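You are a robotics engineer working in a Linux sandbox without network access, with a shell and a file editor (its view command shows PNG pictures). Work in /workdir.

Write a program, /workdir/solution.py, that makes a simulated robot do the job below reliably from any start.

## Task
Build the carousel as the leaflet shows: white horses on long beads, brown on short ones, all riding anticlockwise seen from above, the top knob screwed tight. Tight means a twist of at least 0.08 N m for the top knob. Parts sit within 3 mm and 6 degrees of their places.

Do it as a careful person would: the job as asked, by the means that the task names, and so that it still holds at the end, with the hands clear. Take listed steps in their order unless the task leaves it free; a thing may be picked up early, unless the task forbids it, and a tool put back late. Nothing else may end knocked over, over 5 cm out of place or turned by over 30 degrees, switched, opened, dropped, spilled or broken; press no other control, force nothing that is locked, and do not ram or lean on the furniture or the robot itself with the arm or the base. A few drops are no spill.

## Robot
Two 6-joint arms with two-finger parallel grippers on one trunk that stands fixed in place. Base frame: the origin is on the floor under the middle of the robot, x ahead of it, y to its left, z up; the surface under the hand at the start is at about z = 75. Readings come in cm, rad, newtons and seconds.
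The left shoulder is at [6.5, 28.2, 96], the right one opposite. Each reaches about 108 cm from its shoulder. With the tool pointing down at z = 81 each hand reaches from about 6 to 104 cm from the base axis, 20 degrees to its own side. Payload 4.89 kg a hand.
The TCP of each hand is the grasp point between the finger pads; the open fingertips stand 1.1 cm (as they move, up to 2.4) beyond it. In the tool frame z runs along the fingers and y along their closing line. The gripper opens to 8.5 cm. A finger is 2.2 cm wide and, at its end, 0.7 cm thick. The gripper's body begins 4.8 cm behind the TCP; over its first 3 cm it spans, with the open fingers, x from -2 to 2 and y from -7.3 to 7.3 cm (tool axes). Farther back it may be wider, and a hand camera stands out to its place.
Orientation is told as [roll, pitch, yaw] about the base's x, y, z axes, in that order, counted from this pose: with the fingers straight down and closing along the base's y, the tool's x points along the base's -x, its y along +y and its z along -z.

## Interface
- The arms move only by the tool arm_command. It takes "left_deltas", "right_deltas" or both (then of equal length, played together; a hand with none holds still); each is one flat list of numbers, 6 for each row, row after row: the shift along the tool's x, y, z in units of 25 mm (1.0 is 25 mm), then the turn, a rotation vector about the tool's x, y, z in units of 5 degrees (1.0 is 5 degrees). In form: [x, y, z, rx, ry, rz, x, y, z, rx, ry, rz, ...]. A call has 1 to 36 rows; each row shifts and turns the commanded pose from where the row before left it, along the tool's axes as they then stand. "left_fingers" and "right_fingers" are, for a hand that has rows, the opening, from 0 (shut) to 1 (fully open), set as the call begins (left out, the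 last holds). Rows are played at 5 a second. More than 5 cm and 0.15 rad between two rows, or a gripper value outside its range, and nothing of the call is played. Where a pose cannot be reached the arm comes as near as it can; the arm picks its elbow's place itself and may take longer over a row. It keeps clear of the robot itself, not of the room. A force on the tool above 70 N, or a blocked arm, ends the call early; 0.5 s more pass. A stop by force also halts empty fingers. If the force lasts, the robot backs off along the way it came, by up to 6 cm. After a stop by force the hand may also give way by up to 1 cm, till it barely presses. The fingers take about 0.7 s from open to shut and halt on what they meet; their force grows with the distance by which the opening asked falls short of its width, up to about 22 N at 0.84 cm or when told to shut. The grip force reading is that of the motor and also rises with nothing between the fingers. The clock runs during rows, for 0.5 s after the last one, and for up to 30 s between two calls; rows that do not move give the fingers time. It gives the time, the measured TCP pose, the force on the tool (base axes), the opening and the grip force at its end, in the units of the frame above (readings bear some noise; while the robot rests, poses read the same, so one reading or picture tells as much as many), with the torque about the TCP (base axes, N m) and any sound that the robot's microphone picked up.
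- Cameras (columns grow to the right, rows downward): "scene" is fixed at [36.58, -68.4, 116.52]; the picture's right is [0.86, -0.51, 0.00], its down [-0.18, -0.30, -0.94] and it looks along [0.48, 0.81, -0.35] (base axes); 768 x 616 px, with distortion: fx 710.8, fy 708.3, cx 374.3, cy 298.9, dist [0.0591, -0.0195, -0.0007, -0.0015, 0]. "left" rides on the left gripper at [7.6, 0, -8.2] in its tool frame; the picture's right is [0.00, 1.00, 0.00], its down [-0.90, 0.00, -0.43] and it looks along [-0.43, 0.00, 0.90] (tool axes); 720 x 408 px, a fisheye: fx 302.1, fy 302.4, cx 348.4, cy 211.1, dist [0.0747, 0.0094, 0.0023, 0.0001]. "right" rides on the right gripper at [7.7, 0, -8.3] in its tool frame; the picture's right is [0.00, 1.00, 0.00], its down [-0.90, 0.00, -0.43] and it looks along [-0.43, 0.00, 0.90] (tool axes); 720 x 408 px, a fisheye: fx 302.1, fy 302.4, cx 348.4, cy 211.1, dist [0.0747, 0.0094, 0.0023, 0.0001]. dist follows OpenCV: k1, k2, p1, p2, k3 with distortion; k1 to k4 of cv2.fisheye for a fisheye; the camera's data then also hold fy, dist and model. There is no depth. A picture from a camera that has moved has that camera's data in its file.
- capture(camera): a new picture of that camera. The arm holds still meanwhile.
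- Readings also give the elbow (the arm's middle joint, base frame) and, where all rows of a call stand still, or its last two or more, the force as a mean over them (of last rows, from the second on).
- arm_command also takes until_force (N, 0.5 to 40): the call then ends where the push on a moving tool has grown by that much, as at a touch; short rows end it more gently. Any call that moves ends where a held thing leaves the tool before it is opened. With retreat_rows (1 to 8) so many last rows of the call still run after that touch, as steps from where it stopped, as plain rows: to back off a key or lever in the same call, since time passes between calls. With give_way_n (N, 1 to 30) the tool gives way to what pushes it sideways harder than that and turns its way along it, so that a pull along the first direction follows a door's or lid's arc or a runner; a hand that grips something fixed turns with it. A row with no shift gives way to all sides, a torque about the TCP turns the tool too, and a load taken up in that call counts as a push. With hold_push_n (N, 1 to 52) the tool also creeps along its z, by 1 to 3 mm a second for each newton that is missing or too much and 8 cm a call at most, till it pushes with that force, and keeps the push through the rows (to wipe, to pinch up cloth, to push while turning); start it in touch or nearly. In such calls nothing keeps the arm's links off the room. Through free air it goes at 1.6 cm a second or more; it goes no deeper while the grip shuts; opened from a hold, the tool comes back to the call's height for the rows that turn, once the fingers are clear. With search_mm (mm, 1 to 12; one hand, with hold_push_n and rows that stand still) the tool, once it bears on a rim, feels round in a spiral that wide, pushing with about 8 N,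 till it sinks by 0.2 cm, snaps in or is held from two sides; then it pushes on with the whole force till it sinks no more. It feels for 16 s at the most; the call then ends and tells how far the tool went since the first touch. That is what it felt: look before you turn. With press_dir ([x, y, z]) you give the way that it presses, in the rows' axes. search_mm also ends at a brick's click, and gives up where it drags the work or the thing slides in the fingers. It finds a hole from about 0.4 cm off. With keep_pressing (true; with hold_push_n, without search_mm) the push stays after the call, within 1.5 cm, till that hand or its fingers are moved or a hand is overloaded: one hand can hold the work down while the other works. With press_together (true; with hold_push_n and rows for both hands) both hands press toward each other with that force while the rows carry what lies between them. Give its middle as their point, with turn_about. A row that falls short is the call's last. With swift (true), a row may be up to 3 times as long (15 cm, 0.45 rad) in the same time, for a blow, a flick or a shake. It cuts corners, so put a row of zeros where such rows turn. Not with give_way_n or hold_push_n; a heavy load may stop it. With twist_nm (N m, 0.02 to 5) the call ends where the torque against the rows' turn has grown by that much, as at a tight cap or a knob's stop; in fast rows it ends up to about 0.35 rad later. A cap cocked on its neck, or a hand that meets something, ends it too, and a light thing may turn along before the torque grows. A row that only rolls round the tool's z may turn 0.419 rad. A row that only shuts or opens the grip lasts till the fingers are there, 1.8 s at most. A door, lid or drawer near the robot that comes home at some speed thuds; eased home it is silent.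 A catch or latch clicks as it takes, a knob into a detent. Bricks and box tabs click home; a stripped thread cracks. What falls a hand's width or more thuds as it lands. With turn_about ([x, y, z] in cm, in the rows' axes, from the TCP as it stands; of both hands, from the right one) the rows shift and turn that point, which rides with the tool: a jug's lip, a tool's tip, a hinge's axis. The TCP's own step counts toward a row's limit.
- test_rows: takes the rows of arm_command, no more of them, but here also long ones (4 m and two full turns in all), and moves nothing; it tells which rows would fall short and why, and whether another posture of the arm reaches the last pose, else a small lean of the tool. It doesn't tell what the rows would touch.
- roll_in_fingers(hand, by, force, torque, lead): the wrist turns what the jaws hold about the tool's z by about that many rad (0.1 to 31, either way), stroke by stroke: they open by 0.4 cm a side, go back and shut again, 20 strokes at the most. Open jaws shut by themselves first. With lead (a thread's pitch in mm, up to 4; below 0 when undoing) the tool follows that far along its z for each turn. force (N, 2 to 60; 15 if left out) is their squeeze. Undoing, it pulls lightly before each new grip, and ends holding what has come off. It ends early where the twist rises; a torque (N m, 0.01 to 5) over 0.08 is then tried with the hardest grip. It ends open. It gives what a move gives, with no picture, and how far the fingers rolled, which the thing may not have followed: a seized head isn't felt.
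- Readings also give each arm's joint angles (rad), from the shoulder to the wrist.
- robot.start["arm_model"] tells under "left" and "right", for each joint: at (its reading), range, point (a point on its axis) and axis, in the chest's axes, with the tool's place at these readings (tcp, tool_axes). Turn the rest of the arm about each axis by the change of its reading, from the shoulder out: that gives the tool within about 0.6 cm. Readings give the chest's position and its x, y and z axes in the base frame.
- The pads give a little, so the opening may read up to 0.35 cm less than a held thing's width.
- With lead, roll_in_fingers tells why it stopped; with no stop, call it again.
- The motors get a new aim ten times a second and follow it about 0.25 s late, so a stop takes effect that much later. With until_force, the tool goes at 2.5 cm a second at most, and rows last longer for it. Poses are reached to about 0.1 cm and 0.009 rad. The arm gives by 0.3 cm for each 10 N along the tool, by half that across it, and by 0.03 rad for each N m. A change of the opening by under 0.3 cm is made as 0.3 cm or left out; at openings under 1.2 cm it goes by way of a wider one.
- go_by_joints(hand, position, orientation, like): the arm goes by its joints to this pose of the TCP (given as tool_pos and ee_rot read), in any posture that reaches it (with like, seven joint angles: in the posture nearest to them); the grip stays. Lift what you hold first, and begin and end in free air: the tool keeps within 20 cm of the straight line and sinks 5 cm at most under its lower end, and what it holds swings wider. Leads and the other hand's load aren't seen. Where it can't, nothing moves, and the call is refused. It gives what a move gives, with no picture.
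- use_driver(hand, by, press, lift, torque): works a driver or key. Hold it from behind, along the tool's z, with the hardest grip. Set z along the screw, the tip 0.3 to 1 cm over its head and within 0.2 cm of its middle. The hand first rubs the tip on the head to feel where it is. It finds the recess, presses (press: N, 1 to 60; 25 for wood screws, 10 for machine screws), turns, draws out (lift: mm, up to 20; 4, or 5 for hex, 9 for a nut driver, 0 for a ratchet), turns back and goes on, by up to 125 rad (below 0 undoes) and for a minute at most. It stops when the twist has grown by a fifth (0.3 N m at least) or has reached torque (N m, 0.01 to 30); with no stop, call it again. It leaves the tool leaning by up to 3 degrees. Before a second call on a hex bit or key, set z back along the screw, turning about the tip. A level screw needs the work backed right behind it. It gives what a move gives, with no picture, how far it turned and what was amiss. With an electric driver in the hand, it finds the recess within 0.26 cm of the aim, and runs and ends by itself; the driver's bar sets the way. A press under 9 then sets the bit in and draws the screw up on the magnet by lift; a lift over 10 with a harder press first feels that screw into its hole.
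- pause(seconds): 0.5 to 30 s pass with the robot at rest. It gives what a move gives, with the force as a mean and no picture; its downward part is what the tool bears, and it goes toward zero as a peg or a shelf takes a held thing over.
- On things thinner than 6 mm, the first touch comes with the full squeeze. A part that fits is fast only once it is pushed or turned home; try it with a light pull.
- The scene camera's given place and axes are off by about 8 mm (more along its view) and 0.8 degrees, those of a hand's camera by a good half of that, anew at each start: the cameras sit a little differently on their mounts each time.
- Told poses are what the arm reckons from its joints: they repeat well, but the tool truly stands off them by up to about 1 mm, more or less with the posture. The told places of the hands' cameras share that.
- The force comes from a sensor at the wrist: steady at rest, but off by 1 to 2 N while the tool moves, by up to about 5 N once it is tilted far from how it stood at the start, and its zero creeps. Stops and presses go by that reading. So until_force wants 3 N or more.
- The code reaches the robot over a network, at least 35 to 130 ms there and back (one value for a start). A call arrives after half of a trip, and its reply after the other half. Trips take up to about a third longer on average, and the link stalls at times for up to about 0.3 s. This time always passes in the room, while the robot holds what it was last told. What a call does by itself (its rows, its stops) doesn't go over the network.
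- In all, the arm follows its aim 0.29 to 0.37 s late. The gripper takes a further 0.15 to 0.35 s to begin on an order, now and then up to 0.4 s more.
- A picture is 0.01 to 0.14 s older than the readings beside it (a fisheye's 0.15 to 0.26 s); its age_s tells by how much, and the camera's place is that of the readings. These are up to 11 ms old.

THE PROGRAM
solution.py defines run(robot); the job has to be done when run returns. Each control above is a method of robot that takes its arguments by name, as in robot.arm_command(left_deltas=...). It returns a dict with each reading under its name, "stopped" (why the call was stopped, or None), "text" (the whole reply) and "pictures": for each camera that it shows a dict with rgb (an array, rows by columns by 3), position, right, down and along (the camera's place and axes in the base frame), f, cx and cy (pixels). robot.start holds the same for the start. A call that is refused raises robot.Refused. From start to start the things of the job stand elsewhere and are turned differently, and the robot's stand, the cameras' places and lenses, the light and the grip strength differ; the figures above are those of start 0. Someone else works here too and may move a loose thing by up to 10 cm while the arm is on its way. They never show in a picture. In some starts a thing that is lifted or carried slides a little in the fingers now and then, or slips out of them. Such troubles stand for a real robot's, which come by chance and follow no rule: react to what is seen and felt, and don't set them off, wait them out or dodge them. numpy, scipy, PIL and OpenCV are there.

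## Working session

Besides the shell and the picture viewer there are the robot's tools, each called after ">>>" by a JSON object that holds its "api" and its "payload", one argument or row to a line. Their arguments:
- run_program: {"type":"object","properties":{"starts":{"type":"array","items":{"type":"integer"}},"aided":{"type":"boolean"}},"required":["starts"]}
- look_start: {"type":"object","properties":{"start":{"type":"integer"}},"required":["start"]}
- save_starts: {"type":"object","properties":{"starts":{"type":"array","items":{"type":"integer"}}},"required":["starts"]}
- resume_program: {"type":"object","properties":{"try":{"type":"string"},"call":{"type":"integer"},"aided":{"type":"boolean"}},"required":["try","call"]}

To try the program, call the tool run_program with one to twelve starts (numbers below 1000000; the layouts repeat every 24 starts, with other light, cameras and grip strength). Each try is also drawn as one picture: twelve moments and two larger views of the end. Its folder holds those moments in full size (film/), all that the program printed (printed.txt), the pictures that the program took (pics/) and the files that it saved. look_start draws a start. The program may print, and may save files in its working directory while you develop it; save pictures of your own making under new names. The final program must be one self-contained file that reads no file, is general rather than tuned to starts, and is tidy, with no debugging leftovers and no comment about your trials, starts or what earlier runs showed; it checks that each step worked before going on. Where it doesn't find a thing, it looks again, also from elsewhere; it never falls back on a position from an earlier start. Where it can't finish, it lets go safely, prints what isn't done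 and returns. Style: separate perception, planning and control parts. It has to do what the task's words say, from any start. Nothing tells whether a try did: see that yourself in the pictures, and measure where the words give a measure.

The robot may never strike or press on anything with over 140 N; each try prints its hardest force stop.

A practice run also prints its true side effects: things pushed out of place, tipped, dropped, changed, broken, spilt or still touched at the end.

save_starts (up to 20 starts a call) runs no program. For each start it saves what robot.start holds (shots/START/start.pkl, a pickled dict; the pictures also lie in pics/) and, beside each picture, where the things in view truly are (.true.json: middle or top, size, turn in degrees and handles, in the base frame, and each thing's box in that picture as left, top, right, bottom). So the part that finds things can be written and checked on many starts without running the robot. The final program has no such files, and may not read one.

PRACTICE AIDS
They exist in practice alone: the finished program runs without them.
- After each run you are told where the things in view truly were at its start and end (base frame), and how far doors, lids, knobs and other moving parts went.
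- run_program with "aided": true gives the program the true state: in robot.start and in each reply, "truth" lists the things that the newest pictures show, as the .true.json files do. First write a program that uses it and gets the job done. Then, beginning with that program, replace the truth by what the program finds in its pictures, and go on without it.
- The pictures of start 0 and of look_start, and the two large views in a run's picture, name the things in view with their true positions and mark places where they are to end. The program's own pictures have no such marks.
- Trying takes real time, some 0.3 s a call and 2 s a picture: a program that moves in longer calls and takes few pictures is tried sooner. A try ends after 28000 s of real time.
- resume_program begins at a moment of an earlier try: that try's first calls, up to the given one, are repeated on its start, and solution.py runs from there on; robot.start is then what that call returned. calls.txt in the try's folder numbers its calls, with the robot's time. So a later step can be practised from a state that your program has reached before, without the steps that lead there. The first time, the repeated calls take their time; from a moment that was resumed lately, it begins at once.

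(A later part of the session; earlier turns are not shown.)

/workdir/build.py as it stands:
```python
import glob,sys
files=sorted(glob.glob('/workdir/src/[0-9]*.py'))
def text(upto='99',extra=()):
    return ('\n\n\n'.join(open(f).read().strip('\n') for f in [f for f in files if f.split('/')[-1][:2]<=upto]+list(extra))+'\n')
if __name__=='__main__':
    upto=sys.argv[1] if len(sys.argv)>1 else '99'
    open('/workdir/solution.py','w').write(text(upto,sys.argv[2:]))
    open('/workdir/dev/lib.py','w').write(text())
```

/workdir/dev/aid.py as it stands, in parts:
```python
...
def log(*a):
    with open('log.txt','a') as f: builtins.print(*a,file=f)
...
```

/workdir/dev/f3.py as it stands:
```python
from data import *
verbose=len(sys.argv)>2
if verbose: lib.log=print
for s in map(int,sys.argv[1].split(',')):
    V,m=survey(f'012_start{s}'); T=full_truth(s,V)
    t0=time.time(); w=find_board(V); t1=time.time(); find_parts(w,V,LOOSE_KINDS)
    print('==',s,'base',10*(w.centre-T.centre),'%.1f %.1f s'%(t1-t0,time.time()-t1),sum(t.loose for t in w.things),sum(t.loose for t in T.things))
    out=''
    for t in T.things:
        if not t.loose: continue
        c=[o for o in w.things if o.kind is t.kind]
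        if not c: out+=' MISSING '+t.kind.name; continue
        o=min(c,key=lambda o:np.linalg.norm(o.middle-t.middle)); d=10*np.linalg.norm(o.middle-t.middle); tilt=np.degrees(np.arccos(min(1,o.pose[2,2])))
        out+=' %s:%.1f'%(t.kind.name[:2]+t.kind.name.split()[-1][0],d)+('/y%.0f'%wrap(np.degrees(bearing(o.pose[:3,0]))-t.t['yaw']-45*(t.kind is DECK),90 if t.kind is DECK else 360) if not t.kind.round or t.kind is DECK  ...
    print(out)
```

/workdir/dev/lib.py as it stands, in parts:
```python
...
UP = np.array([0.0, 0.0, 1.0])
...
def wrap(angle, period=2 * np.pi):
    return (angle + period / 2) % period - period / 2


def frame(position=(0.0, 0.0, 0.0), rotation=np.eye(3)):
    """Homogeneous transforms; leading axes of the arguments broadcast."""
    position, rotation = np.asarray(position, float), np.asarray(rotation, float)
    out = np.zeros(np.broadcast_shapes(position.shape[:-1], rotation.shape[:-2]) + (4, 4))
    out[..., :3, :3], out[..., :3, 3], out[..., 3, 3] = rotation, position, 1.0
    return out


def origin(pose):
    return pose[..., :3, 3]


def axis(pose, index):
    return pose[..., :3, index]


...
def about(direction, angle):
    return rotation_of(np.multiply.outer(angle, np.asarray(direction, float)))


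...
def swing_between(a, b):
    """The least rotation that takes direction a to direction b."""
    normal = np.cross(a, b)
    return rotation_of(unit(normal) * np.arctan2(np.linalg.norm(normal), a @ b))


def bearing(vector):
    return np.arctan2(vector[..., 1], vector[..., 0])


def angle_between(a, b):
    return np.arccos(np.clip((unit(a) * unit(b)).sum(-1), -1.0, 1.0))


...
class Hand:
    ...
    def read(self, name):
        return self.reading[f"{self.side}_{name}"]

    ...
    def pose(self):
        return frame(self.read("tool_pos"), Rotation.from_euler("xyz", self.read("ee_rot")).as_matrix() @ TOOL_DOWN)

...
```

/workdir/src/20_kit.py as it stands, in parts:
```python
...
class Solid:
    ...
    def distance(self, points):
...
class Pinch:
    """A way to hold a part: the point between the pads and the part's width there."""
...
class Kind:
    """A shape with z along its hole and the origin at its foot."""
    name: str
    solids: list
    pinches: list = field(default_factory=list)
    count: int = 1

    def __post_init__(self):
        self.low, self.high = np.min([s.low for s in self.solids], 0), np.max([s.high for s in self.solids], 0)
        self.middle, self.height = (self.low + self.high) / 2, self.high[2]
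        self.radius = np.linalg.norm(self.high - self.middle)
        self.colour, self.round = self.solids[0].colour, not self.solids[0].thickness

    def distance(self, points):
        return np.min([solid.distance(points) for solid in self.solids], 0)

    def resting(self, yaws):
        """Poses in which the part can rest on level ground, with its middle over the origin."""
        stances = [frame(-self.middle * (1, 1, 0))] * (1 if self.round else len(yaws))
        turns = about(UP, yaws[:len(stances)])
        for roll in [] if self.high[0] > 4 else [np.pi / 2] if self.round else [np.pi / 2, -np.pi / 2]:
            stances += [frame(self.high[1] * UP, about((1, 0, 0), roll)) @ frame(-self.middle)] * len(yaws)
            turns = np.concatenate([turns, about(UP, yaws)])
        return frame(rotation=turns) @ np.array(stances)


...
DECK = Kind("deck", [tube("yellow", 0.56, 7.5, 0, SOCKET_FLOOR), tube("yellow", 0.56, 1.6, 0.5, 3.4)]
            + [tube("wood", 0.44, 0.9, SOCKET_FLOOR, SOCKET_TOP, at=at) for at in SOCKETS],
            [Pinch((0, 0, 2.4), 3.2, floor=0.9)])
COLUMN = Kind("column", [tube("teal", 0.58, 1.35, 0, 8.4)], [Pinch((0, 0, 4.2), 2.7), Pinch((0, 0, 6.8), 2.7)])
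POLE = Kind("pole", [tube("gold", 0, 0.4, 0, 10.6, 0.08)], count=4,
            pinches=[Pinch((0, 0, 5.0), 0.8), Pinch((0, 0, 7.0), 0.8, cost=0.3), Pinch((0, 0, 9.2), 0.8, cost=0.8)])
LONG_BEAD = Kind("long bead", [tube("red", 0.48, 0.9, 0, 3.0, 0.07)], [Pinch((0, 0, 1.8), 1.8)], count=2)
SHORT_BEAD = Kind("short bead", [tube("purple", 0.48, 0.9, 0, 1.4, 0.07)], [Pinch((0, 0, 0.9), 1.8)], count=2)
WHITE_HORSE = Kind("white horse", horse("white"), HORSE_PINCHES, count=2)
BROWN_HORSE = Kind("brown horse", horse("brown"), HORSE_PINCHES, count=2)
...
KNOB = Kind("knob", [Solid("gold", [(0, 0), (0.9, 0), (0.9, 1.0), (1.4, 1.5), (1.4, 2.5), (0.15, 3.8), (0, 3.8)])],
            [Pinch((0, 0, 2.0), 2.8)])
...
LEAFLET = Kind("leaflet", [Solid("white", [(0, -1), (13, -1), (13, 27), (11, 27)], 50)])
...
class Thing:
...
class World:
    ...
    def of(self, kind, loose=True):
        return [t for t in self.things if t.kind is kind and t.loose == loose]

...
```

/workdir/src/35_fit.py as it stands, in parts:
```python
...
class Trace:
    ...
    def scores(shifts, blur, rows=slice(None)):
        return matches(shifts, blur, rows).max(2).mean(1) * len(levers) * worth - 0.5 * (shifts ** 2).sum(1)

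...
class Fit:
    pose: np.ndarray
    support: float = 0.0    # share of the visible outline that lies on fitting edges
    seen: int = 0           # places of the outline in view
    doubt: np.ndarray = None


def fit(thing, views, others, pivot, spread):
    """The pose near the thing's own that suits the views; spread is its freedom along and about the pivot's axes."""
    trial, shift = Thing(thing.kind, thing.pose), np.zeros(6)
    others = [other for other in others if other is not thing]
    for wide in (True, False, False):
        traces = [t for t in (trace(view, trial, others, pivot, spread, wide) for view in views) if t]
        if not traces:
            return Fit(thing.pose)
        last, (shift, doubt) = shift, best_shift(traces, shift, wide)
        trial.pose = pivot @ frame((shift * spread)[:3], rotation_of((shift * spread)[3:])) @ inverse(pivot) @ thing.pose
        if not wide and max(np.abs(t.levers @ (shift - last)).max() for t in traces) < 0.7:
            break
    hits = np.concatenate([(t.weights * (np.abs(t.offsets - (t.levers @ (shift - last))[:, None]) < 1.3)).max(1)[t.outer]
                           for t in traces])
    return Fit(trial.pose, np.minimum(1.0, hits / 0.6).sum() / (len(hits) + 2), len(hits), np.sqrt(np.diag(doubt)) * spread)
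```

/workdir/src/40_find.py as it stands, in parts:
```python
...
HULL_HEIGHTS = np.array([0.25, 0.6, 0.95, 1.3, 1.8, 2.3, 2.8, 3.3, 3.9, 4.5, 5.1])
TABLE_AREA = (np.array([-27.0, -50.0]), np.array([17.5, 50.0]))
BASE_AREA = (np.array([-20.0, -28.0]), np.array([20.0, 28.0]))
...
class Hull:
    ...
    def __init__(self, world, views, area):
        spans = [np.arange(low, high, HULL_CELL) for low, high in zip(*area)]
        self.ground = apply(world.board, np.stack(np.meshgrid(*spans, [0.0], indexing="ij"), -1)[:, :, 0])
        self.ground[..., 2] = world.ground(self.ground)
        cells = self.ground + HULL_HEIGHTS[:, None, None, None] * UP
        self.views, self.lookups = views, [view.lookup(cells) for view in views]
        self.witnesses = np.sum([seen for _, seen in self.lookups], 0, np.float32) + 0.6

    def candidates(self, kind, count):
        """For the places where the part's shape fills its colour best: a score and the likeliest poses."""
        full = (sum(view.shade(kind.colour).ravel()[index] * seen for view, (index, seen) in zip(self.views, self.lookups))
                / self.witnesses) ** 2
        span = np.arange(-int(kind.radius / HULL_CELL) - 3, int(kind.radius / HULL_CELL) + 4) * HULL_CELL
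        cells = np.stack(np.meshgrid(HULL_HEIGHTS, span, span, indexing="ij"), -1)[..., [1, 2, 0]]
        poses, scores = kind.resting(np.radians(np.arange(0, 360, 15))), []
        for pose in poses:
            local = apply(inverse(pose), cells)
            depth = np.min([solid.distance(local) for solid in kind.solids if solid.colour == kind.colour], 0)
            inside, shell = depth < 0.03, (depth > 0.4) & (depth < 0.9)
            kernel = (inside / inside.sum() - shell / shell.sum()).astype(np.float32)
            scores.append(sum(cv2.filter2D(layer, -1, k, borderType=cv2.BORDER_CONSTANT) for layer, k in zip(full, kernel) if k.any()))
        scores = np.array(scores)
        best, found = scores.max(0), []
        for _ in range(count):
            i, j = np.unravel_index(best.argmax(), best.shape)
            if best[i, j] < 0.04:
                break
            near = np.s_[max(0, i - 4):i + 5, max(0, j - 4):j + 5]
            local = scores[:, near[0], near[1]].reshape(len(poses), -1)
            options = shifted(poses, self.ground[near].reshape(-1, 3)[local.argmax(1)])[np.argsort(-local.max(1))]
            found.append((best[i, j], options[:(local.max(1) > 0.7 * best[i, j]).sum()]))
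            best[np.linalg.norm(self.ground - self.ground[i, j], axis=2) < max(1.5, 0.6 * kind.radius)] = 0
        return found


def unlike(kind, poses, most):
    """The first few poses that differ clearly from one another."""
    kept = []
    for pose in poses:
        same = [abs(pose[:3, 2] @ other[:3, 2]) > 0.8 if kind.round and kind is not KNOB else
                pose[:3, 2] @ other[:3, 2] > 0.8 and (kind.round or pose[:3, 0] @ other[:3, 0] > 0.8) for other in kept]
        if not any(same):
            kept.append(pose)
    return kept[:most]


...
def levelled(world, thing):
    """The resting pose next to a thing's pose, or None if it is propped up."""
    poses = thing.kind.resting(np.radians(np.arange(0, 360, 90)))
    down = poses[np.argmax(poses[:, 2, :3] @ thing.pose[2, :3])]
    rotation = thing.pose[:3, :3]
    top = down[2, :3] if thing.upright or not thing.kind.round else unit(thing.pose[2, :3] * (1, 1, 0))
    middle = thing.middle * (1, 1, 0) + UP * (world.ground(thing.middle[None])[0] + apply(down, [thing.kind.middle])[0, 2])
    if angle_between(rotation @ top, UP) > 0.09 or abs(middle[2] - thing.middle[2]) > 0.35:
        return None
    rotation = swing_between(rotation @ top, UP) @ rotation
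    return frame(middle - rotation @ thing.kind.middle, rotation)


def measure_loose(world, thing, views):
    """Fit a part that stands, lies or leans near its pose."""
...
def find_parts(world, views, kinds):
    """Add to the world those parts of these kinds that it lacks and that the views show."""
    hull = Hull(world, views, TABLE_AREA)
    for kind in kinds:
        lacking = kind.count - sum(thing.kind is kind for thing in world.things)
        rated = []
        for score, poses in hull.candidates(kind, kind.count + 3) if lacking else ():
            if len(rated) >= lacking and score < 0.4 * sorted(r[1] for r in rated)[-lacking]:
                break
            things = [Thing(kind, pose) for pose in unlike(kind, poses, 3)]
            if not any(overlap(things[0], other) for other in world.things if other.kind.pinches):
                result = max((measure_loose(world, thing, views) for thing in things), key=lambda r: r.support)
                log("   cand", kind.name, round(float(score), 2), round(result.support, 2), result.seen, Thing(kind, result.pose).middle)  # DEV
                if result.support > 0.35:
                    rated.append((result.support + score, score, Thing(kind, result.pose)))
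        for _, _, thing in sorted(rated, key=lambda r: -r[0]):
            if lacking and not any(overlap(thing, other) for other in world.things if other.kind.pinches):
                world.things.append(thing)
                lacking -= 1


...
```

View /workdir/v/a.png

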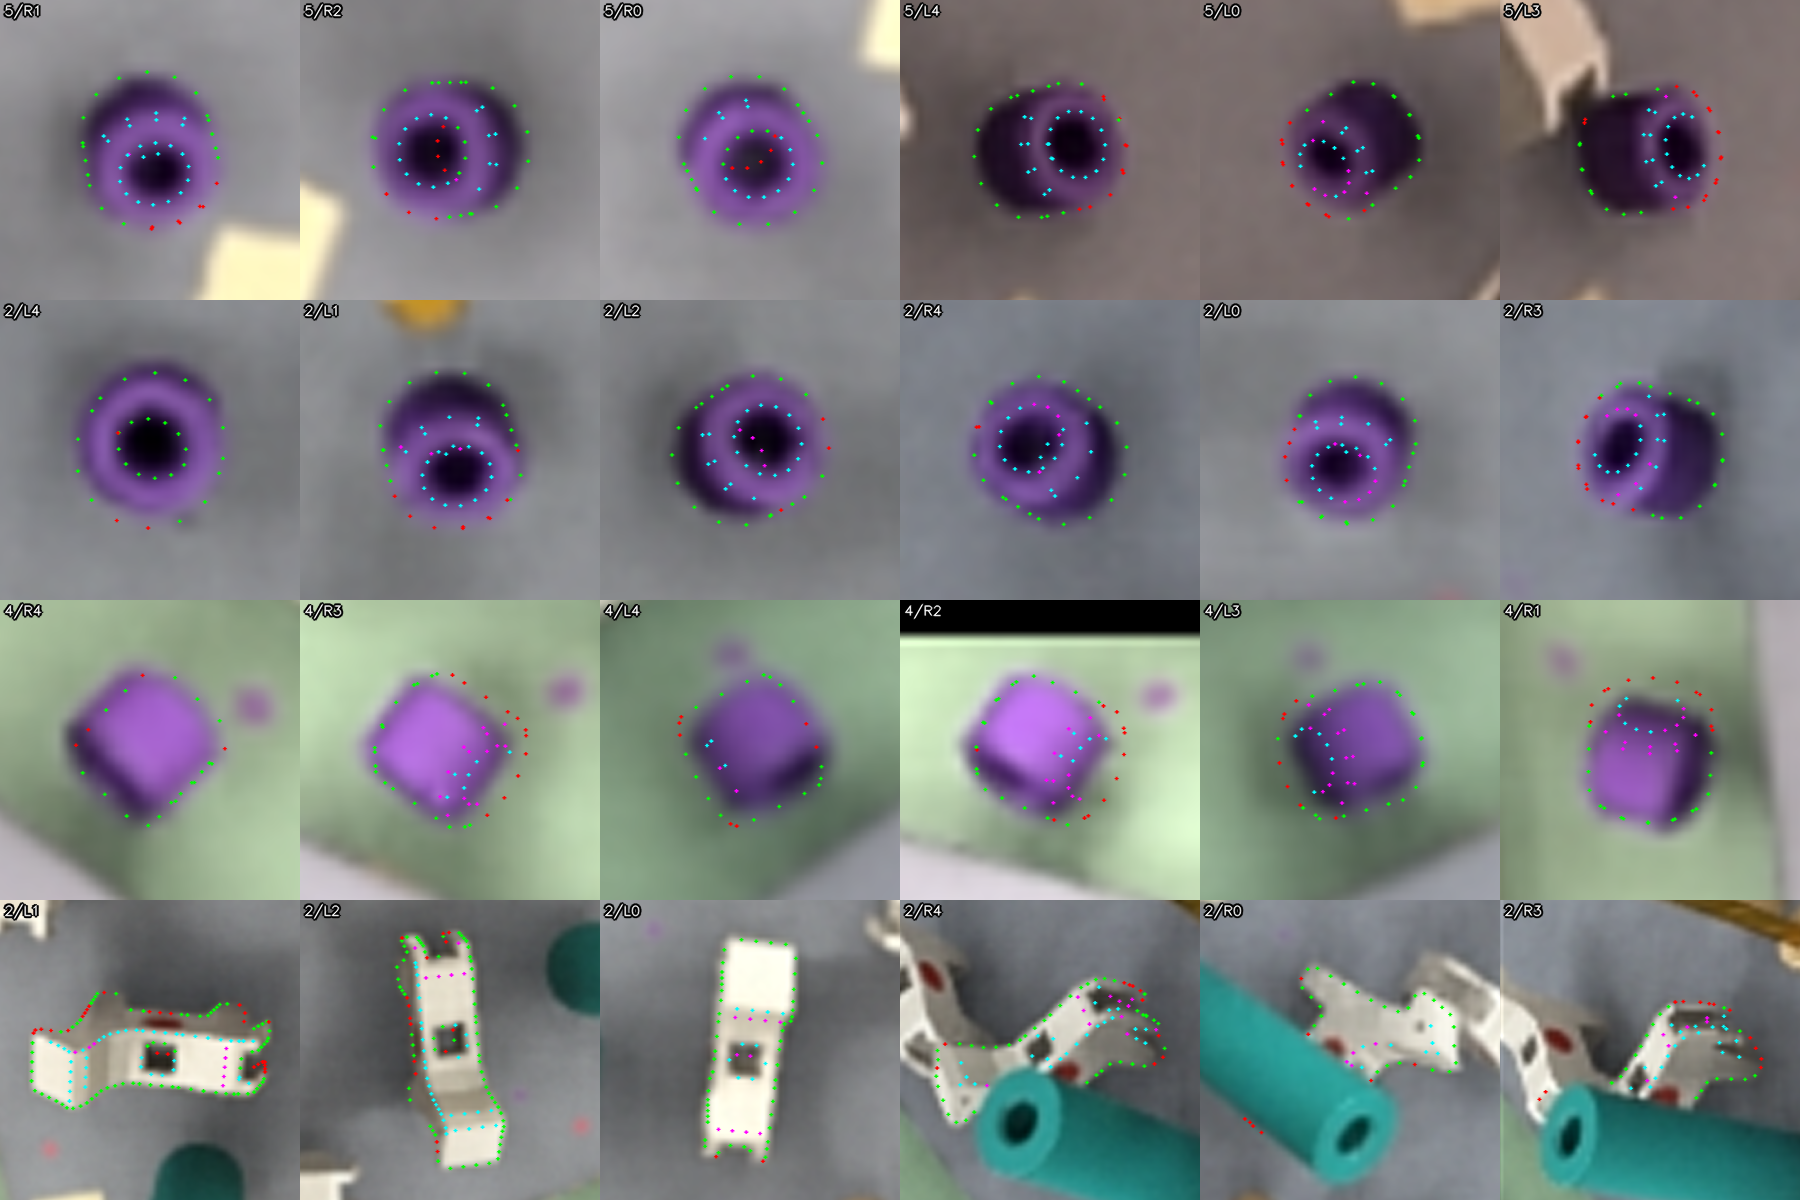

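```bash
cd /workdir && python - <<'E'
s=open('src/35_fit.py').read()
s=s.replace('''    hits = np.concatenate([(t.weights * (np.abs(t.offsets - (t.levers @ (shift - last))[:, None]) < 1.3)).max(1)[t.outer]
                           for t in traces])
    return Fit(trial.pose, np.minimum(1.0, hits / 0.6).sum() / (len(hits) + 2), len(hits), np.sqrt(np.diag(doubt)) * spread)
''','''    outer = np.concatenate([t.outer for t in traces])
    misses = np.concatenate([t.offsets - (t.levers @ (shift - last))[:, None] for t in traces])
    strengths = np.minimum(1.0, np.concatenate([t.weights for t in traces]) / np.where(outer, 0.5, 0.25)[:, None])
    hits, counts = (strengths * np.exp(-(misses / 1.3) ** 4)).max(1), np.where(outer, 1.0, 0.5)
    return Fit(trial.pose, hits @ counts / (counts.sum() + 2), counts.sum(), np.sqrt(np.diag(doubt)) * spread)
''')
s=s.replace("share of the visible outline that lies on fitting edges","share of the part's visible edges that the pictures bear out").replace("    seen: int = 0           # places of the outline in view","    seen: float = 0.0       # how much of its edges is in view")
open('src/35_fit.py','w').write(s)

s=open('src/20_kit.py').read()
s=s.replace('''    count: int = 1

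''','''    count: int = 1
    period: float = 0.0         # the turn about z that leaves it looking the same; 0 if any does
    reversible: bool = False    # the same either way up

''')
s=s.replace('''    def resting(self, yaws):
        """Poses in which the part can rest on level ground, with its middle over the origin."""
        stances = [frame(-self.middle * (1, 1, 0))] * (1 if self.round else len(yaws))
        turns = about(UP, yaws[:len(stances)])
        for roll in [] if self.high[0] > 4 else [np.pi / 2] if self.round else [np.pi / 2, -np.pi / 2]:
            stances += [frame(self.high[1] * UP, about((1, 0, 0), roll)) @ frame(-self.middle)] * len(yaws)
            turns = np.concatenate([turns, about(UP, yaws)])
        return frame(rotation=turns) @ np.array(stances)
''','''    def resting(self, step):
        """Poses, a step of yaw apart, in which the part can rest on level ground with its middle over the origin."""
        stances = [(frame(-self.middle * (1, 1, 0)), self.period or step)]
        for roll in [] if self.high[0] > 4 else [np.pi / 2] if self.round else [np.pi / 2, -np.pi / 2]:
            lying = frame(self.high[1] * UP, about((1, 0, 0), roll)) @ frame(-self.middle)
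            stances.append((lying, np.pi if self.reversible else 2 * np.pi))
        return np.concatenate([frame(rotation=about(UP, np.arange(0, span - 1e-6, step))) @ pose for pose, span in stances])

    def turn_between(self, a, b):
        """How far two poses differ in rotation, leaving out turns that change nothing."""
        tilt = angle_between(axis(a, 2), axis(b, 2))
        spin = bearing(b[:3, :3].T @ swing_between(axis(a, 2), axis(b, 2)) @ axis(a, 0))
        return max(min(tilt, np.pi - tilt) if self.reversible else tilt, abs(wrap(spin, self.period)) if self.period else 0)
''')
s=s.replace("[Pinch((0, 0, 2.4), 3.2, floor=0.9)])","[Pinch((0, 0, 2.4), 3.2, floor=0.9)], period=np.pi / 2)")
s=s.replace("[Pinch((0, 0, 4.2), 2.7), Pinch((0, 0, 6.8), 2.7)])","[Pinch((0, 0, 4.2), 2.7), Pinch((0, 0, 6.8), 2.7)],\n              reversible=True)")
s=s.replace("10.6, 0.08)], count=4,","10.6, 0.08)], count=4, reversible=True,")
s=s.replace("1.8)], count=2)","1.8)], count=2, reversible=True)").replace("HORSE_PINCHES, count=2)","HORSE_PINCHES, count=2, period=2 * np.pi)")
open('src/20_kit.py','w').write(s)

s=open('src/40_find.py').read()
s=s.replace("np.array([17.5, 50.0])","np.array([21.0, 50.0])")
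s=s.replace("poses, scores = kind.resting(np.radians(np.arange(0, 360, 15))), []","poses, scores = kind.resting(np.radians(15)), []")
s=s.replace('''        best, found = scores.max(0), []
''','''        best, found = scores.max(0) * self.open, []
''')
s=s.replace('''        cells = self.ground + HULL''','''        leaflet = world.of(LEAFLET, loose=False)[0]
        self.open = leaflet.distance(self.ground) > 0.3
        cells = self.ground + HULL''')
s=s.replace('''        same = [abs(pose[:3, 2] @ other[:3, 2]) > 0.8 if kind.round and kind is not KNOB else
                pose[:3, 2] @ other[:3, 2] > 0.8 and (kind.round or pose[:3, 0] @ other[:3, 0] > 0.8) for other in kept]
        if not any(same):
            kept.append(pose)
    return kept[:most]
''','''        if len(kept) < most and all(kind.turn_between(pose, other) > (0.2 if kind is DECK else 0.6) for other in kept):
            kept.append(pose)
    return kept
''')
s=s.replace("poses = thing.kind.resting(np.radians(np.arange(0, 360, 90)))","poses = thing.kind.resting(np.pi / 2)")
s=s.replace("unlike(kind, poses, 3)","unlike(kind, poses, 6 if kind is DECK else 4)").replace("kind.count + 3)","kind.count + 4)")
s=s.replace('''                result = max((measure_loose(world, thing, views) for thing in things), key=lambda r: r.support)
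                log("   cand", kind.name, round(float(score), 2), round(result.support, 2), result.seen, Thing(kind, result.pose).middle)  # DEV
''','''                results = [measure_loose(world, thing, views) for thing in things]
                result = max(results, key=lambda r: r.support)
                log("   cand", kind.name, round(float(score), 2), [(round(float(r.support), 2), int(np.degrees(np.arccos(min(1, r.pose[2, 2]))))) for r in results], result.seen, Thing(kind, result.pose).middle)  # DEV
''')
open('src/40_find.py','w').write(s)
E
python build.py; cd dev; export OMP_NUM_THREADS=1 OPENBLAS_NUM_THREADS=1; (python f3.py 31,35,38,44 v > /tmp/o1 & python f3.py 46,25,43,42 v > /tmp/o2; wait; grep -v cand /tmp/o1 /tmp/o2 -h; grep -h "short" /tmp/o1 /tmp/o2; head -32 /tmp/o2)
```

```text
== 31 base [0.99 1.16 0.  ] 0.7 26.4 s 16 16
 ded:1.4/y0 whh:1.4/y-0 brh:1.9/y0 whh:2.4/y-0/T90(90) brh:1.4/y0 pop:1.5 pop:1.7 pop:1.8 pop:2.2 coc:2.0 lob:1.5 lob:1.6 shb:2.0/T84(90) shb:2.1 cac:1.9 knk:1.5
== 35 base [ 0.45 -0.14  0.  ] 0.6 27.2 s 16 16
 ded:0.4/y0 whh:0.9/y0 brh:0.5/y0 whh:1.0/y-0 brh:1.1/y-0/T14(14) pop:0.3 pop:0.3 pop:0.4 pop:0.7 coc:0.6 lob:0.5 lob:0.5 shb:0.6 shb:0.6 cac:0.9 knk:1.1
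== 38 base [-0.49 -0.1   0.  ] 0.6 25.1 s 16 16
 ded:0.8/y0 whh:0.6/y0 brh:0.5/y-0 whh:0.6/y-0 brh:1.6/y-0 pop:0.7 pop:0.7 pop:0.4 pop:1.0 coc:0.7 lob:209.8/T85(90) lob:0.4 shb:2.1/T90(0) shb:0.3 cac:0.5 knk:328.7
== 44 base [-1.25  0.91  0.  ] 0.6 30.7 s 16 16
 ded:1.0/y0 whh:0.3/y0 brh:2.4/y0 whh:1.1/y-0 brh:1.2/y-0/T90(90) pop:2.4 pop:1.6 pop:1.1 pop:1.0 coc:0.8 lob:1.4 lob:1.1 shb:2.7/T84(90) shb:0.7 cac:1.0 knk:1.0
== 46 base [ 0.88 -0.66  0.  ] 0.7 23.0 s 16 16
 ded:1.0/y-0 whh:1.0/y-0 brh:1.3/y-1/T90(90) whh:1.2/y0 brh:1.3/y0 pop:1.1 pop:1.1 pop:1.0 pop:1.1 coc:1.2 lob:1.4 lob:1.0 shb:1.2 shb:1.5 cac:1.6 knk:1.2
== 25 base [0.06 0.11 0.  ] 0.6 24.2 s 16 16
 ded:0.6/y-0 whh:0.2/y-0 brh:0.9/y0 whh:1.1/y0 brh:0.8/y0 pop:0.4 pop:0.7 pop:0.5 pop:0.7 coc:0.8 lob:0.6 lob:0.8 shb:0.5 shb:2.1/T84(0) cac:1.1 knk:0.4/T90(90)
== 43 base [-0.84  0.49  0.  ] 0.6 25.9 s 16 16
 ded:0.8/y-0 whh:0.8/y0 brh:1.3/y0 whh:0.6/y0 brh:0.9/y0/T14(14) pop:0.7 pop:0.5 pop:0.4 pop:0.4 coc:0.7 lob:1.0 lob:0.9 shb:1.5 shb:0.8 cac:0.6 knk:1.2/T90(90)
== 42 base [-0.4  -1.56  0.  ] 0.7 24.7 s 16 16
 ded:2.3/y-0 whh:0.8/y-1 brh:1.8/y-0 whh:1.2/y-1 brh:1.1/y0 pop:2.1 pop:1.4 pop:1.6 pop:1.7 coc:1.4 lob:1.3 lob:1.3 shb:1.2 shb:1.1 cac:1.2 knk:1.5
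   cand short bead 0.55 [(0.83, 83), (0.65, 89), (0.72, 89), (0.58, 89)] 137.0 [ 97.24 -17.07  75.76]
   cand short bead 0.46 [(0.53, 89), (0.54, 90), (0.5, 90), (0.8, 0)] 176.0 [89.43  5.07 76.58]
   cand short bead 0.67 [(0.69, 98), (0.54, 89), (0.77, 0), (0.62, 83)] 174.5 [ 83.65 -16.51  76.6 ]
   cand short bead 0.66 [(0.5, 90), (0.64, 97), (0.71, 0), (0.5, 96)] 190.0 [ 70.56 -14.51  76.6 ]
   cand short bead 0.54 [(0.51, 90), (0.47, 90), (0.52, 90), (0.58, 90)] 153.5 [103.24 -10.05  75.9 ]
   cand short bead 0.52 [(0.56, 90), (0.72, 0), (0.58, 96), (0.52, 90)] 159.5 [90.79 -6.23 76.6 ]
   cand short bead 0.48 [(0.44, 90), (0.79, 83), (0.61, 90), (0.58, 10)] 146.0 [96.75 -5.41 75.99]
   cand short bead 0.38 [(0.47, 84), (0.46, 96), (0.43, 89), (0.64, 0)] 189.0 [68.46  4.64 76.6 ]
   cand short bead 0.7 [(0.49, 89), (0.73, 0), (0.44, 90), (0.63, 99)] 171.5 [72.32 11.29 76.58]
   cand short bead 0.61 [(0.78, 0), (0.61, 95), (0.53, 90), (0.48, 90)] 175.5 [ 87.89 -17.52  76.6 ]
   cand short bead 0.53 [(0.61, 83), (0.58, 89), (0.48, 90), (0.58, 80)] 139.5 [ 97.76 -10.38  75.63]
   cand short bead 0.48 [(0.51, 97), (0.4, 90), (0.49, 93), (0.55, 0)] 158.5 [66.31 -1.44 76.6 ]
   cand short bead 0.62 [(0.59, 90), (0.54, 90), (0.72, 0), (0.5, 90)] 177.5 [ 64.73 -12.26  76.61]
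   cand short bead 0.56 [(0.61, 78), (0.5, 89), (0.56, 89), (0.78, 0)] 177.5 [ 96.26 -17.44  75.7 ]
   cand short bead 0.67 [(0.6, 95), (0.53, 95), (0.48, 89), (0.65, 0)] 173.0 [71.61  8.98 76.59]
   cand short bead 0.64 [(0.48, 89), (0.49, 90), (0.57, 96), (0.76, 0)] 170.0 [79.95 11.7  76.6 ]
   cand deck 0.26 [(0.77, 0), (0.77, 0), (0.39, 0), (0.38, 0), (0.39, 0), (0.43, 0)] 1081.5 [94.33 28.41 77.58]
   cand canopy 0.16 [(0.77, 0)] 683.5 [ 91.61 -28.12  78.08]
   cand canopy 0.07 [(0.03, 0)] 481.5 [105.72  -5.95  77.18]
   cand column 0.51 [(0.82, 0)] 231.5 [76.6  27.95 80.09]
   cand pole 0.49 [(0.83, 0)] 231.5 [79.11 19.46 81.19]
   cand pole 0.47 [(0.8, 0)] 267.5 [79.1  14.5  81.19]
   cand pole 0.42 [(0.84, 0)] 173.0 [79.1  24.47 81.19]
   cand pole 0.32 [(0.77, 0)] 248.5 [79.1   9.47 81.18]
   cand pole 0.29 [(0.24, 0)] 218.5 [ 79.28 -30.79  81.2 ]
   cand pole 0.19 [(0.12, 0)] 241.0 [88.92 28.7  81.2 ]
   cand pole 0.18 [(0.1, 0)] 255.5 [94.43 22.28 81.2 ]
   cand pole 0.18 [(0.62, 0)] 73.5 [90.   -0.56 81.2 ]
   cand white horse 0.5 [(0.76, 0), (0.45, 6)] 482.0 [ 69.26 -17.07  78.7 ]
   cand white horse 0.45 [(0.74, 0), (0.37, 0)] 436.5 [101.29  -4.48  77.81]
   cand brown horse 0.55 [(0.78, 0), (0.39, 0)] 448.0 [77.32 -0.57 78.67]
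   cand brown horse 0.47 [(0.72, 89), (0.26, 89), (0.29, 90), (0.27, 90)] 460.0 [103.51 -14.74  75.74]
   cand brown horse 0.27 [(0.21, 89), (0.21, 89), (0.18, 89), (0.24, 89)] 455.0 [102.45 -15.95  75.75]
   cand brown horse 0.27 [(0.81, 0), (0.17, 0), (0.11, 0), (0.12, 0)] 447.5 [77.33 -0.6  78.68]
   cand brown horse 0.26 [(0.11, 0), (0.17, 6), (0.11, 0), (0.13, 6)] 395.0 [75.7   1.59 78.68]
   cand brown horse 0.23 [(0.16, 0), (0.11, 0), (0.13, 0), (0.08, 0)] 462.5 [75.73 -1.35 78.7 ]
   cand knob 0.62 [(0.79, 0), (0.38, 79), (0.4, 90), (0.39, 90)] 192.0 [ 79.07 -31.6   77.78]
   cand knob 0.35 [(0.94, 0), (0.41, 101), (0.39, 90), (0.31, 89)] 54.5 [90.1  -0.54 77.29]
   cand long bead 0.67 [(0.91, 0)] 183.5 [ 80.37 -17.12  77.4 ]
   cand long bead 0.59 [(0.78, 0), (0.42, 89)] 185.0 [ 69.94 -35.39  77.39]
   cand long bead 0.52 [(0.38, 89), (0.58, 89), (0.37, 81), (0.25, 0)] 69.5 [ 86.6  -24.41  76.79]
   cand short bead 0.7 [(0.49, 89), (0.73, 0), (0.44, 90), (0.63, 99)] 171.5 [72.32 11.29 76.58]
   cand short bead 0.61 [(0.78, 0), (0.61, 95), (0.53, 90), (0.48, 90)] 175.5 [ 87.89 -17.52  76.6 ]
== 46 base [ 0.88 -0.66  0.  ] 0.7 23.0 s 16 16
 ded:1.0/y-0 whh:1.0/y-0 brh:1.3/y-1/T90(90) whh:1.2/y0 brh:1.3/y0 pop:1.1 pop:1.1 pop:1.0 pop:1.1 coc:1.2 lob:1.4 lob:1.0 shb:1.2 shb:1.5 cac:1.6 knk:1.2
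   cand deck 0.26 [(0.43, 0), (0.43, 0), (0.84, 0), (0.84, 0), (0.84, 0), (0.43, 0)] 1217.5 [86.54 26.95 77.59]
   cand canopy 0.15 [(0.71, 0)] 674.5 [ 86.59 -28.06  78.09]
   cand column 0.55 [(0.85, 0)] 295.5 [64.67 14.28 80.09]
```

```bash
cd /workdir && cut -c1-210 runs/010_start0/log.txt | tail -42; cut -c1-190 runs/011_start0/log.txt | head -44; grep -h -A3 "touch\|knob_hov\|knob_seat" runs/008_start0/log.txt | cut -c1-200
```

```text
stroke l t 389.0 [85.06, 4.54, 96.61] err [0. 0. 0.] F [1.0, 0.2, 3.4] [0.35, 0.05, -0.05] w 2.75  
t0 0.05 (100, -30) dz -0.02
stroke l t 402.9 [84.95, 4.43, 96.68] err [0. 0. 0.] F [-1.0, -0.5, 2.8] [0.13, 0.0, 0.0] w 2.75  
t0 0.0 (100, -30) dz 0.03
stroke l t 416.6 [85.0, 4.49, 96.64] err [0. 0. 0.] F [-1.2, -0.2, 2.5] [0.11, 0.01, 0.03] w 2.75  
t0 0.02 (100, -30) dz -0.06
stroke l t 429.9 [85.02, 4.53, 96.61] err [0. 0. 0.] F [-1.5, -1.0, 3.3] [0.17, -0.03, 0.05] w 2.75  
t0 -0.04 (100, -30) dz -0.02
stroke l t 443.8 [84.99, 4.53, 96.64] err [0. 0. 0.] F [0.8, 0.6, 3.3] [0.08, 0.07, 0.0] w 2.75  
t0 0.0 (100, -30) dz -0.03
stroke l t 457.5 [85.02, 4.46, 96.52] err [0. 0. 0.] F [0.6, 1.1, 3.3] [0.22, -0.1, 0.04] w 2.75  
t0 0.04 (100, -30) dz -0.09
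stroke l t 471.2 [84.97, 4.53, 96.44] err [0. 0. 0.] F [-0.2, -0.4, 2.9] [0.17, 0.11, -0.04] w 2.75  
t0 0.03 (100, -30) dz -0.03
stroke l t 485.1 [85.0, 4.47, 96.4] err [0. 0. 0.] F [-0.3, 0.1, 2.4] [0.04, 0.1, -0.04] w 2.75  
t0 -0.02 (100, -30) dz -0.01
stroke l t 498.8 [85.01, 4.48, 96.42] err [0. 0. 0.] F [0.3, -1.4, 3.7] [0.18, 0.17, -0.05] w 2.75  
t0 0.01 (100, -30) dz 0.00
stroke l t 513.7 [85.01, 4.52, 96.44] err [0. 0. 0.] F [-1.8, -0.9, 2.9] [0.17, 0.02, 0.03] w 2.75  
t0 0.03 (100, -30) dz -0.03
stroke l t 527.0 [84.98, 4.51, 96.46] err [0. 0. 0.] F [0.5, -0.7, 3.4] [0.01, 0.09, -0.06] w 2.75  
t0 0.04 (100, -30) dz -0.03
stroke l t 540.5 [85.09, 4.49, 96.32] err [0. 0. 0.] F [1.9, 1.0, 3.4] [0.1, 0.0, -0.03] w 2.75  
t0 0.04 (116, -30) dz -0.08
stroke l t 557.0 [84.93, 4.52, 96.27] err [0. 0. 0.] F [0.6, 1.7, 4.2] [0.18, 0.18, -0.12] w 2.75 stopped in row 22 (left hand): the torque grew by the amount asked; the commanded pose is  
k1 l t 558.0 [84.92, 4.49, 96.28] err [-0.01 -0.03  0.01] F [1.1, 1.4, 2.9] [0.2, 0.21, -0.1] w 2.75  
   T striped canopy [84.9, 4.3, 90.9] -165.0 0 [88.7, 93.1]
   T top knob [85.0, 4.4, 95.1] -164.0 0 [93.2, 97.0]
more l t 560.8 [84.96, 4.47, 96.26] err [ 0.03 -0.06 -0.01] F [0.9, 0.5, 3.1] [0.22, 0.15, 0.05] w 2.75  
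more l t 563.6 [84.95, 4.48, 96.27] err [ 0.02 -0.05 -0.  ] F [0.8, 1.9, 2.9] [0.08, 0.08, 0.09] w 2.72  
more l t 566.4 [84.94, 4.48, 96.27] err [ 0.   -0.06 -0.  ] F [0.6, 0.5, 2.4] [0.15, 0.03, 0.14] w 2.75  
more l t 569.2 [84.98, 4.47, 96.26] err [ 0.04 -0.07 -0.01] F [1.2, -0.4, 2.7] [0.18, 0.11, 0.1] w 2.75  
more l t 572.0 [84.95, 4.48, 96.27] err [ 0.   -0.07 -0.  ] F [0.7, 0.8, 2.3] [0.13, 0.03, 0.15] w 2.75  
more l t 574.8 [84.93, 4.45, 96.29] err [-0.02 -0.1   0.02] F [1.3, 1.6, 3.1] [0.2, 0.0, 0.12] w 2.75  
more l t 577.6 [84.92, 4.51, 96.29] err [-0.03 -0.05  0.02] F [1.6, 0.2, 2.0] [0.0, -0.02, 0.1] w 2.75  
more l t 580.5 [84.92, 4.51, 96.29] err [-0.04 -0.05  0.02] F [2.0, -0.9, 1.9] [0.12, -0.02, 0.13] w 2.75  
k2 l t 581.5 [84.92, 4.51, 96.29] err [-0.04 -0.05  0.02] F [2.4, -0.7, 2.1] [0.13, 0.03, 0.07] w 2.75  
   T striped canopy [84.9, 4.4, 90.9] 165.0 0 [88.7, 93.1]
   T top knob [84.9, 4.3, 95.1] 161.0 0 [93.2, 97.0]
k3 l t 585.4 [84.93, 4.5, 100.24] err [-0.03 -0.06 -0.03] F [0.4, -0.5, 1.2] [0.13, 0.04, -0.06] w 4.31  
   T striped canopy [85.0, 4.4, 90.9] 165.0 0 [88.7, 93.0]
   T top knob [85.0, 4.3, 95.1] 161.0 0 [93.2, 97.0]
free -20 l t 591.0 [85.02, 4.32, 100.07] err [ 0.02 -0.03 -0.03] F [1.8, 1.9, 2.0] [-0.2, 0.35, -0.19] w 4.31  
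free -10 l t 593.6 [84.99, 4.38, 100.12] err [-0.01  0.03  0.02] F [1.1, 1.2, 2.2] [-0.12, 0.27, -0.12] w 4.31  
free 0 l t 596.2 [85.0, 4.33, 100.13] err [ 0.   -0.02  0.03] F [1.5, 1.4, 1.4] [-0.16, 0.26, -0.13] w 4.31  
free 10 l t 598.8 [85.0, 4.33, 100.1] err [ 0.   -0.02 -0.  ] F [1.2, 2.0, 0.8] [-0.24, 0.18, -0.14] w 4.31  
free 20 l t 601.4 [84.94, 4.34, 100.09] err [-0.06 -0.01 -0.01] F [1.0, 1.4, 1.1] [-0.17, 0.18, -0.1] w 4.31  
free l t 604.4 [84.94, 4.3, 96.12] err [-0.06 -0.05  0.02] F [1.9, 1.6, 1.4] [-0.2, 0.33, -0.08] w 4.31  
closed l t 607.6 [84.95, 4.3, 96.13] err [-0.05 -0.05  0.03] F [1.1, 0.1, 1.8] [-0.16, 0.26, -0.06] w 2.75  
pressed l t 610.8 [84.96, 4.3, 96.11] err [0.01 0.01 0.  ] F [-0.3, 0.7, 15.3] [-0.2, 0.26, -0.09] w 2.75  
  l t 611.9 [84.96, 4.29, 96.03] err [0. 0. 0.] F [0.6, 1.5, 13.1] [-0.24, 0.23, 0.04] w 2.75  
more (-162, -30) l t 613.4 [84.97, 4.29, 96.03] err [0.01 0.   0.  ] F [0.3, 1.1, 13.1] [-0.19, 0.22, 0.02] w 2.75  
  l t 614.5 [84.97, 4.31, 95.93] err [0. 0. 0.] F [0.6, 0.0, 14.2] [-0.18, 0.19, 0.03] w 2.75  
more (-166, -30) l t 616.0 [84.97, 4.31, 95.93] err [0. 0. 0.] F [0.9, 0.4, 14.3] [-0.18, 0.25, -0.01] w 2.75  
  l t 617.1 [84.99, 4.34, 95.87] err [0. 0. 0.] F [1.4, 1.0, 14.5] [-0.35, 0.33, -0.01] w 2.75  
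more (-169, -30) l t 618.6 [84.99, 4.34, 95.87] err [0. 0. 0.] F [1.5, 1.2, 14.1] [-0.31, 0.33, -0.04] w 2.75  
  l t 619.7 [85.0, 4.35, 95.82] err [0. 0. 0.] F [0.9, 1.2, 12.6] [-0.24, 0.2, 0.05] w 2.72  
more (-172, -30) l t 621.2 [85.0, 4.35, 95.82] err [0. 0. 0.] F [1.0, 1.9, 12.7] [-0.28, 0.24, -0.02] w 2.72  
k3 l t 622.3 [85.01, 4.35, 95.82] err [0.01 0.   0.  ] F [1.0, 1.7, 12.8] [-0.26, 0.24, -0.04] w 2.72  
   T striped canopy [85.0, 4.4, 90.9] 165.0 0 [88.7, 93.0]
   T top knob [85.0, 4.4, 95.1] 161.0 0 [93.2, 97.0]
  l t 623.4 [85.02, 4.33, 95.77] err [0. 0. 0.] F [0.7, 1.8, 14.9] [-0.27, 0.27, 0.07] w 2.72  
more (-174, -30) l t 624.9 [85.02, 4.33, 95.77] err [0. 0. 0.] F [0.7, 1.9, 14.6] [-0.26, 0.24, 0.02] w 2.72  
  l t 626.0 [85.0, 4.34, 95.69] err [0. 0. 0.] F [0.6, 0.0, 14.0] [-0.17, 0.29, 0.19] w 2.75  
more (-177, -30) l t 627.5 [85.0, 4.34, 95.69] err [0. 0. 0.] F [0.6, 0.3, 14.4] [-0.19, 0.31, 0.11] w 2.75  
  l t 628.6 [84.99, 4.36, 95.64] err [0. 0. 0.] F [3.7, 0.8, 14.5] [-0.12, 0.2, 0.04] w 2.75  
more (180, -30) l t 630.1 [85.03, 4.34, 95.66] err [ 0.04 -0.02  0.02] F [0.6, -0.2, 14.2] [-0.14, 0.21, 0.01] w 2.75  
  l t 631.2 [85.01, 4.34, 95.61] err [0. 0. 0.] F [2.3, 1.8, 14.4] [-0.16, 0.31, 0.06] w 2.75  
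more (177, -30) l t 632.7 [85.01, 4.33, 95.61] err [ 0.   -0.01  0.  ] F [1.9, 2.0, 14.4] [-0.17, 0.27, 0.01] w 2.75  
k7 l t 633.8 [85.01, 4.33, 95.61] err [ 0.   -0.01  0.  ] F [1.5, 1.9, 14.1] [-0.14, 0.2, -0.01] w 2.75  
   T striped canopy [85.0, 4.3, 90.9] 163.0 0 [88.7, 93.1]
   T top knob [85.0, 4.4, 95.1] 160.0 0 [93.2, 97.0]
  l t 634.9 [85.02, 4.34, 95.55] err [0. 0. 0.] F [2.9, -0.5, 14.3] [-0.17, 0.23, 0.05] w 2.75  
more (173, -30) l t 636.4 [85.01, 4.34, 95.55] err [-0.01  0.    0.  ] F [2.6, 0.5, 14.9] [-0.29, 0.3, -0.08] w 2.75  
  l t 637.5 [84.99, 4.34, 95.52] err [0. 0. 0.] F [3.4, 1.0, 13.8] [-0.19, 0.14, -0.01] w 2.72  
more (170, -30) l t 639.0 [85.0, 4.35, 95.52] err [0.01 0.01 0.  ] F [0.6, 0.6, 14.0] [-0.16, 0.18, -0.05] w 2.72  
  l t 640.0 [85.02, 4.35, 95.5] err [0. 0. 0.] F [0.0, 0.6, 14.7] [-0.2, 0.09, 0.02] w 2.72  
more (168, -30) l t 641.6 [85.02, 4.35, 95.5] err [0. 0. 0.] F [0.0, 0.6, 15.0] [-0.17, 0.12, -0.02] w 2.72  
  l t 642.6 [85.04, 4.37, 95.51] err [0. 0. 0.] F [1.4, 1.8, 15.3] [-0.02, 0.29, 0.14] w 2.75  
more (165, -30) l t 644.2 [85.04, 4.37, 95.51] err [0. 0. 0.] F [1.2, 1.7, 15.4] [0.01, 0.28, 0.08] w 2.75  
k11 l t 645.2 [85.04, 4.36, 95.51] err [ 0.   -0.01  0.  ] F [1.1, 1.6, 15.3] [0.02, 0.27, 0.05] w 2.75  
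   T striped canopy [85.0, 4.3, 90.9] 152.0 0 [88.7, 93.1]
   T top knob [85.0, 4.4, 95.1] 159.0 0 [93.2, 97.0]
open l t 648.7 [85.04, 4.37, 95.52] err [0.   0.   0.01] F [1.4, 1.2, 1.9] [-0.1, 0.29, -0.13] w 4.31  
closed l t 651.9 [85.03, 4.37, 95.53] err [-0.01  0.    0.02] F [1.0, 0.9, 1.9] [-0.08, 0.25, -0.13] w 2.75  
pressed l t 655.1 [85.04, 4.36, 95.52] err [0.01 0.   0.  ] F [0.3, 1.7, 14.5] [-0.15, 0.25, -0.14] w 2.75  
search l t 219.1 [78.4, 2.41, 90.15] err [0. 0. 0.] F [1.8, 3.0, 7.0] [-0.25, 0.18, -0.33] w 5.07  the left tool went since the first touch: [-0.24, -0.03, -0.03]
horse_srch l t 220.1 [78.4, 2.42, 90.15] err [0.   0.01 0.  ] F [1.7, 2.7, 6.9] [-0.23, 0.17, -0.31] w 5.07  
   T carousel horse [79.8, 3.3, 90.6] 105.0 3 [87.6, 93.6]
down l t 221.2 [78.37, 2.44, 90.02] err [0. 0. 0.] F [1.3, 3.2, 1.6] [-0.3, 0.23, -0.35] w 5.04 stopped in row 2 (left hand): the force on the tool changed by as much as was asked; the c 
--
knob_hov l t 295.5 [84.3, 4.48, 98.36] err [ 0.02 -0.02  0.12] F [0.8, 1.5, 0.5] [-0.18, 0.13, -0.13] w 2.79  
   T top knob [85.0, 4.5, 96.9] -70.0 0 [95.0, 98.8]
touch l t 297.5 [84.29, 4.47, 97.19] err [0. 0. 0.] F [1.4, 0.6, 2.7] [-0.14, 0.34, -0.11] w 2.79 stopped in row 7 (left hand): the force on the tool changed by as much as was asked; the c 
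knob_seat l t 298.5 [84.29, 4.47, 97.19] err [0. 0. 0.] F [1.3, 0.4, 2.2] [-0.1, 0.35, -0.09] w 2.79  
   T striped canopy [85.1, 4.5, 90.9] -71.0 0 [88.7, 93.1]
   T top knob [85.0, 4.5, 95.7] -70.0 0 [93.8, 97.6]
```

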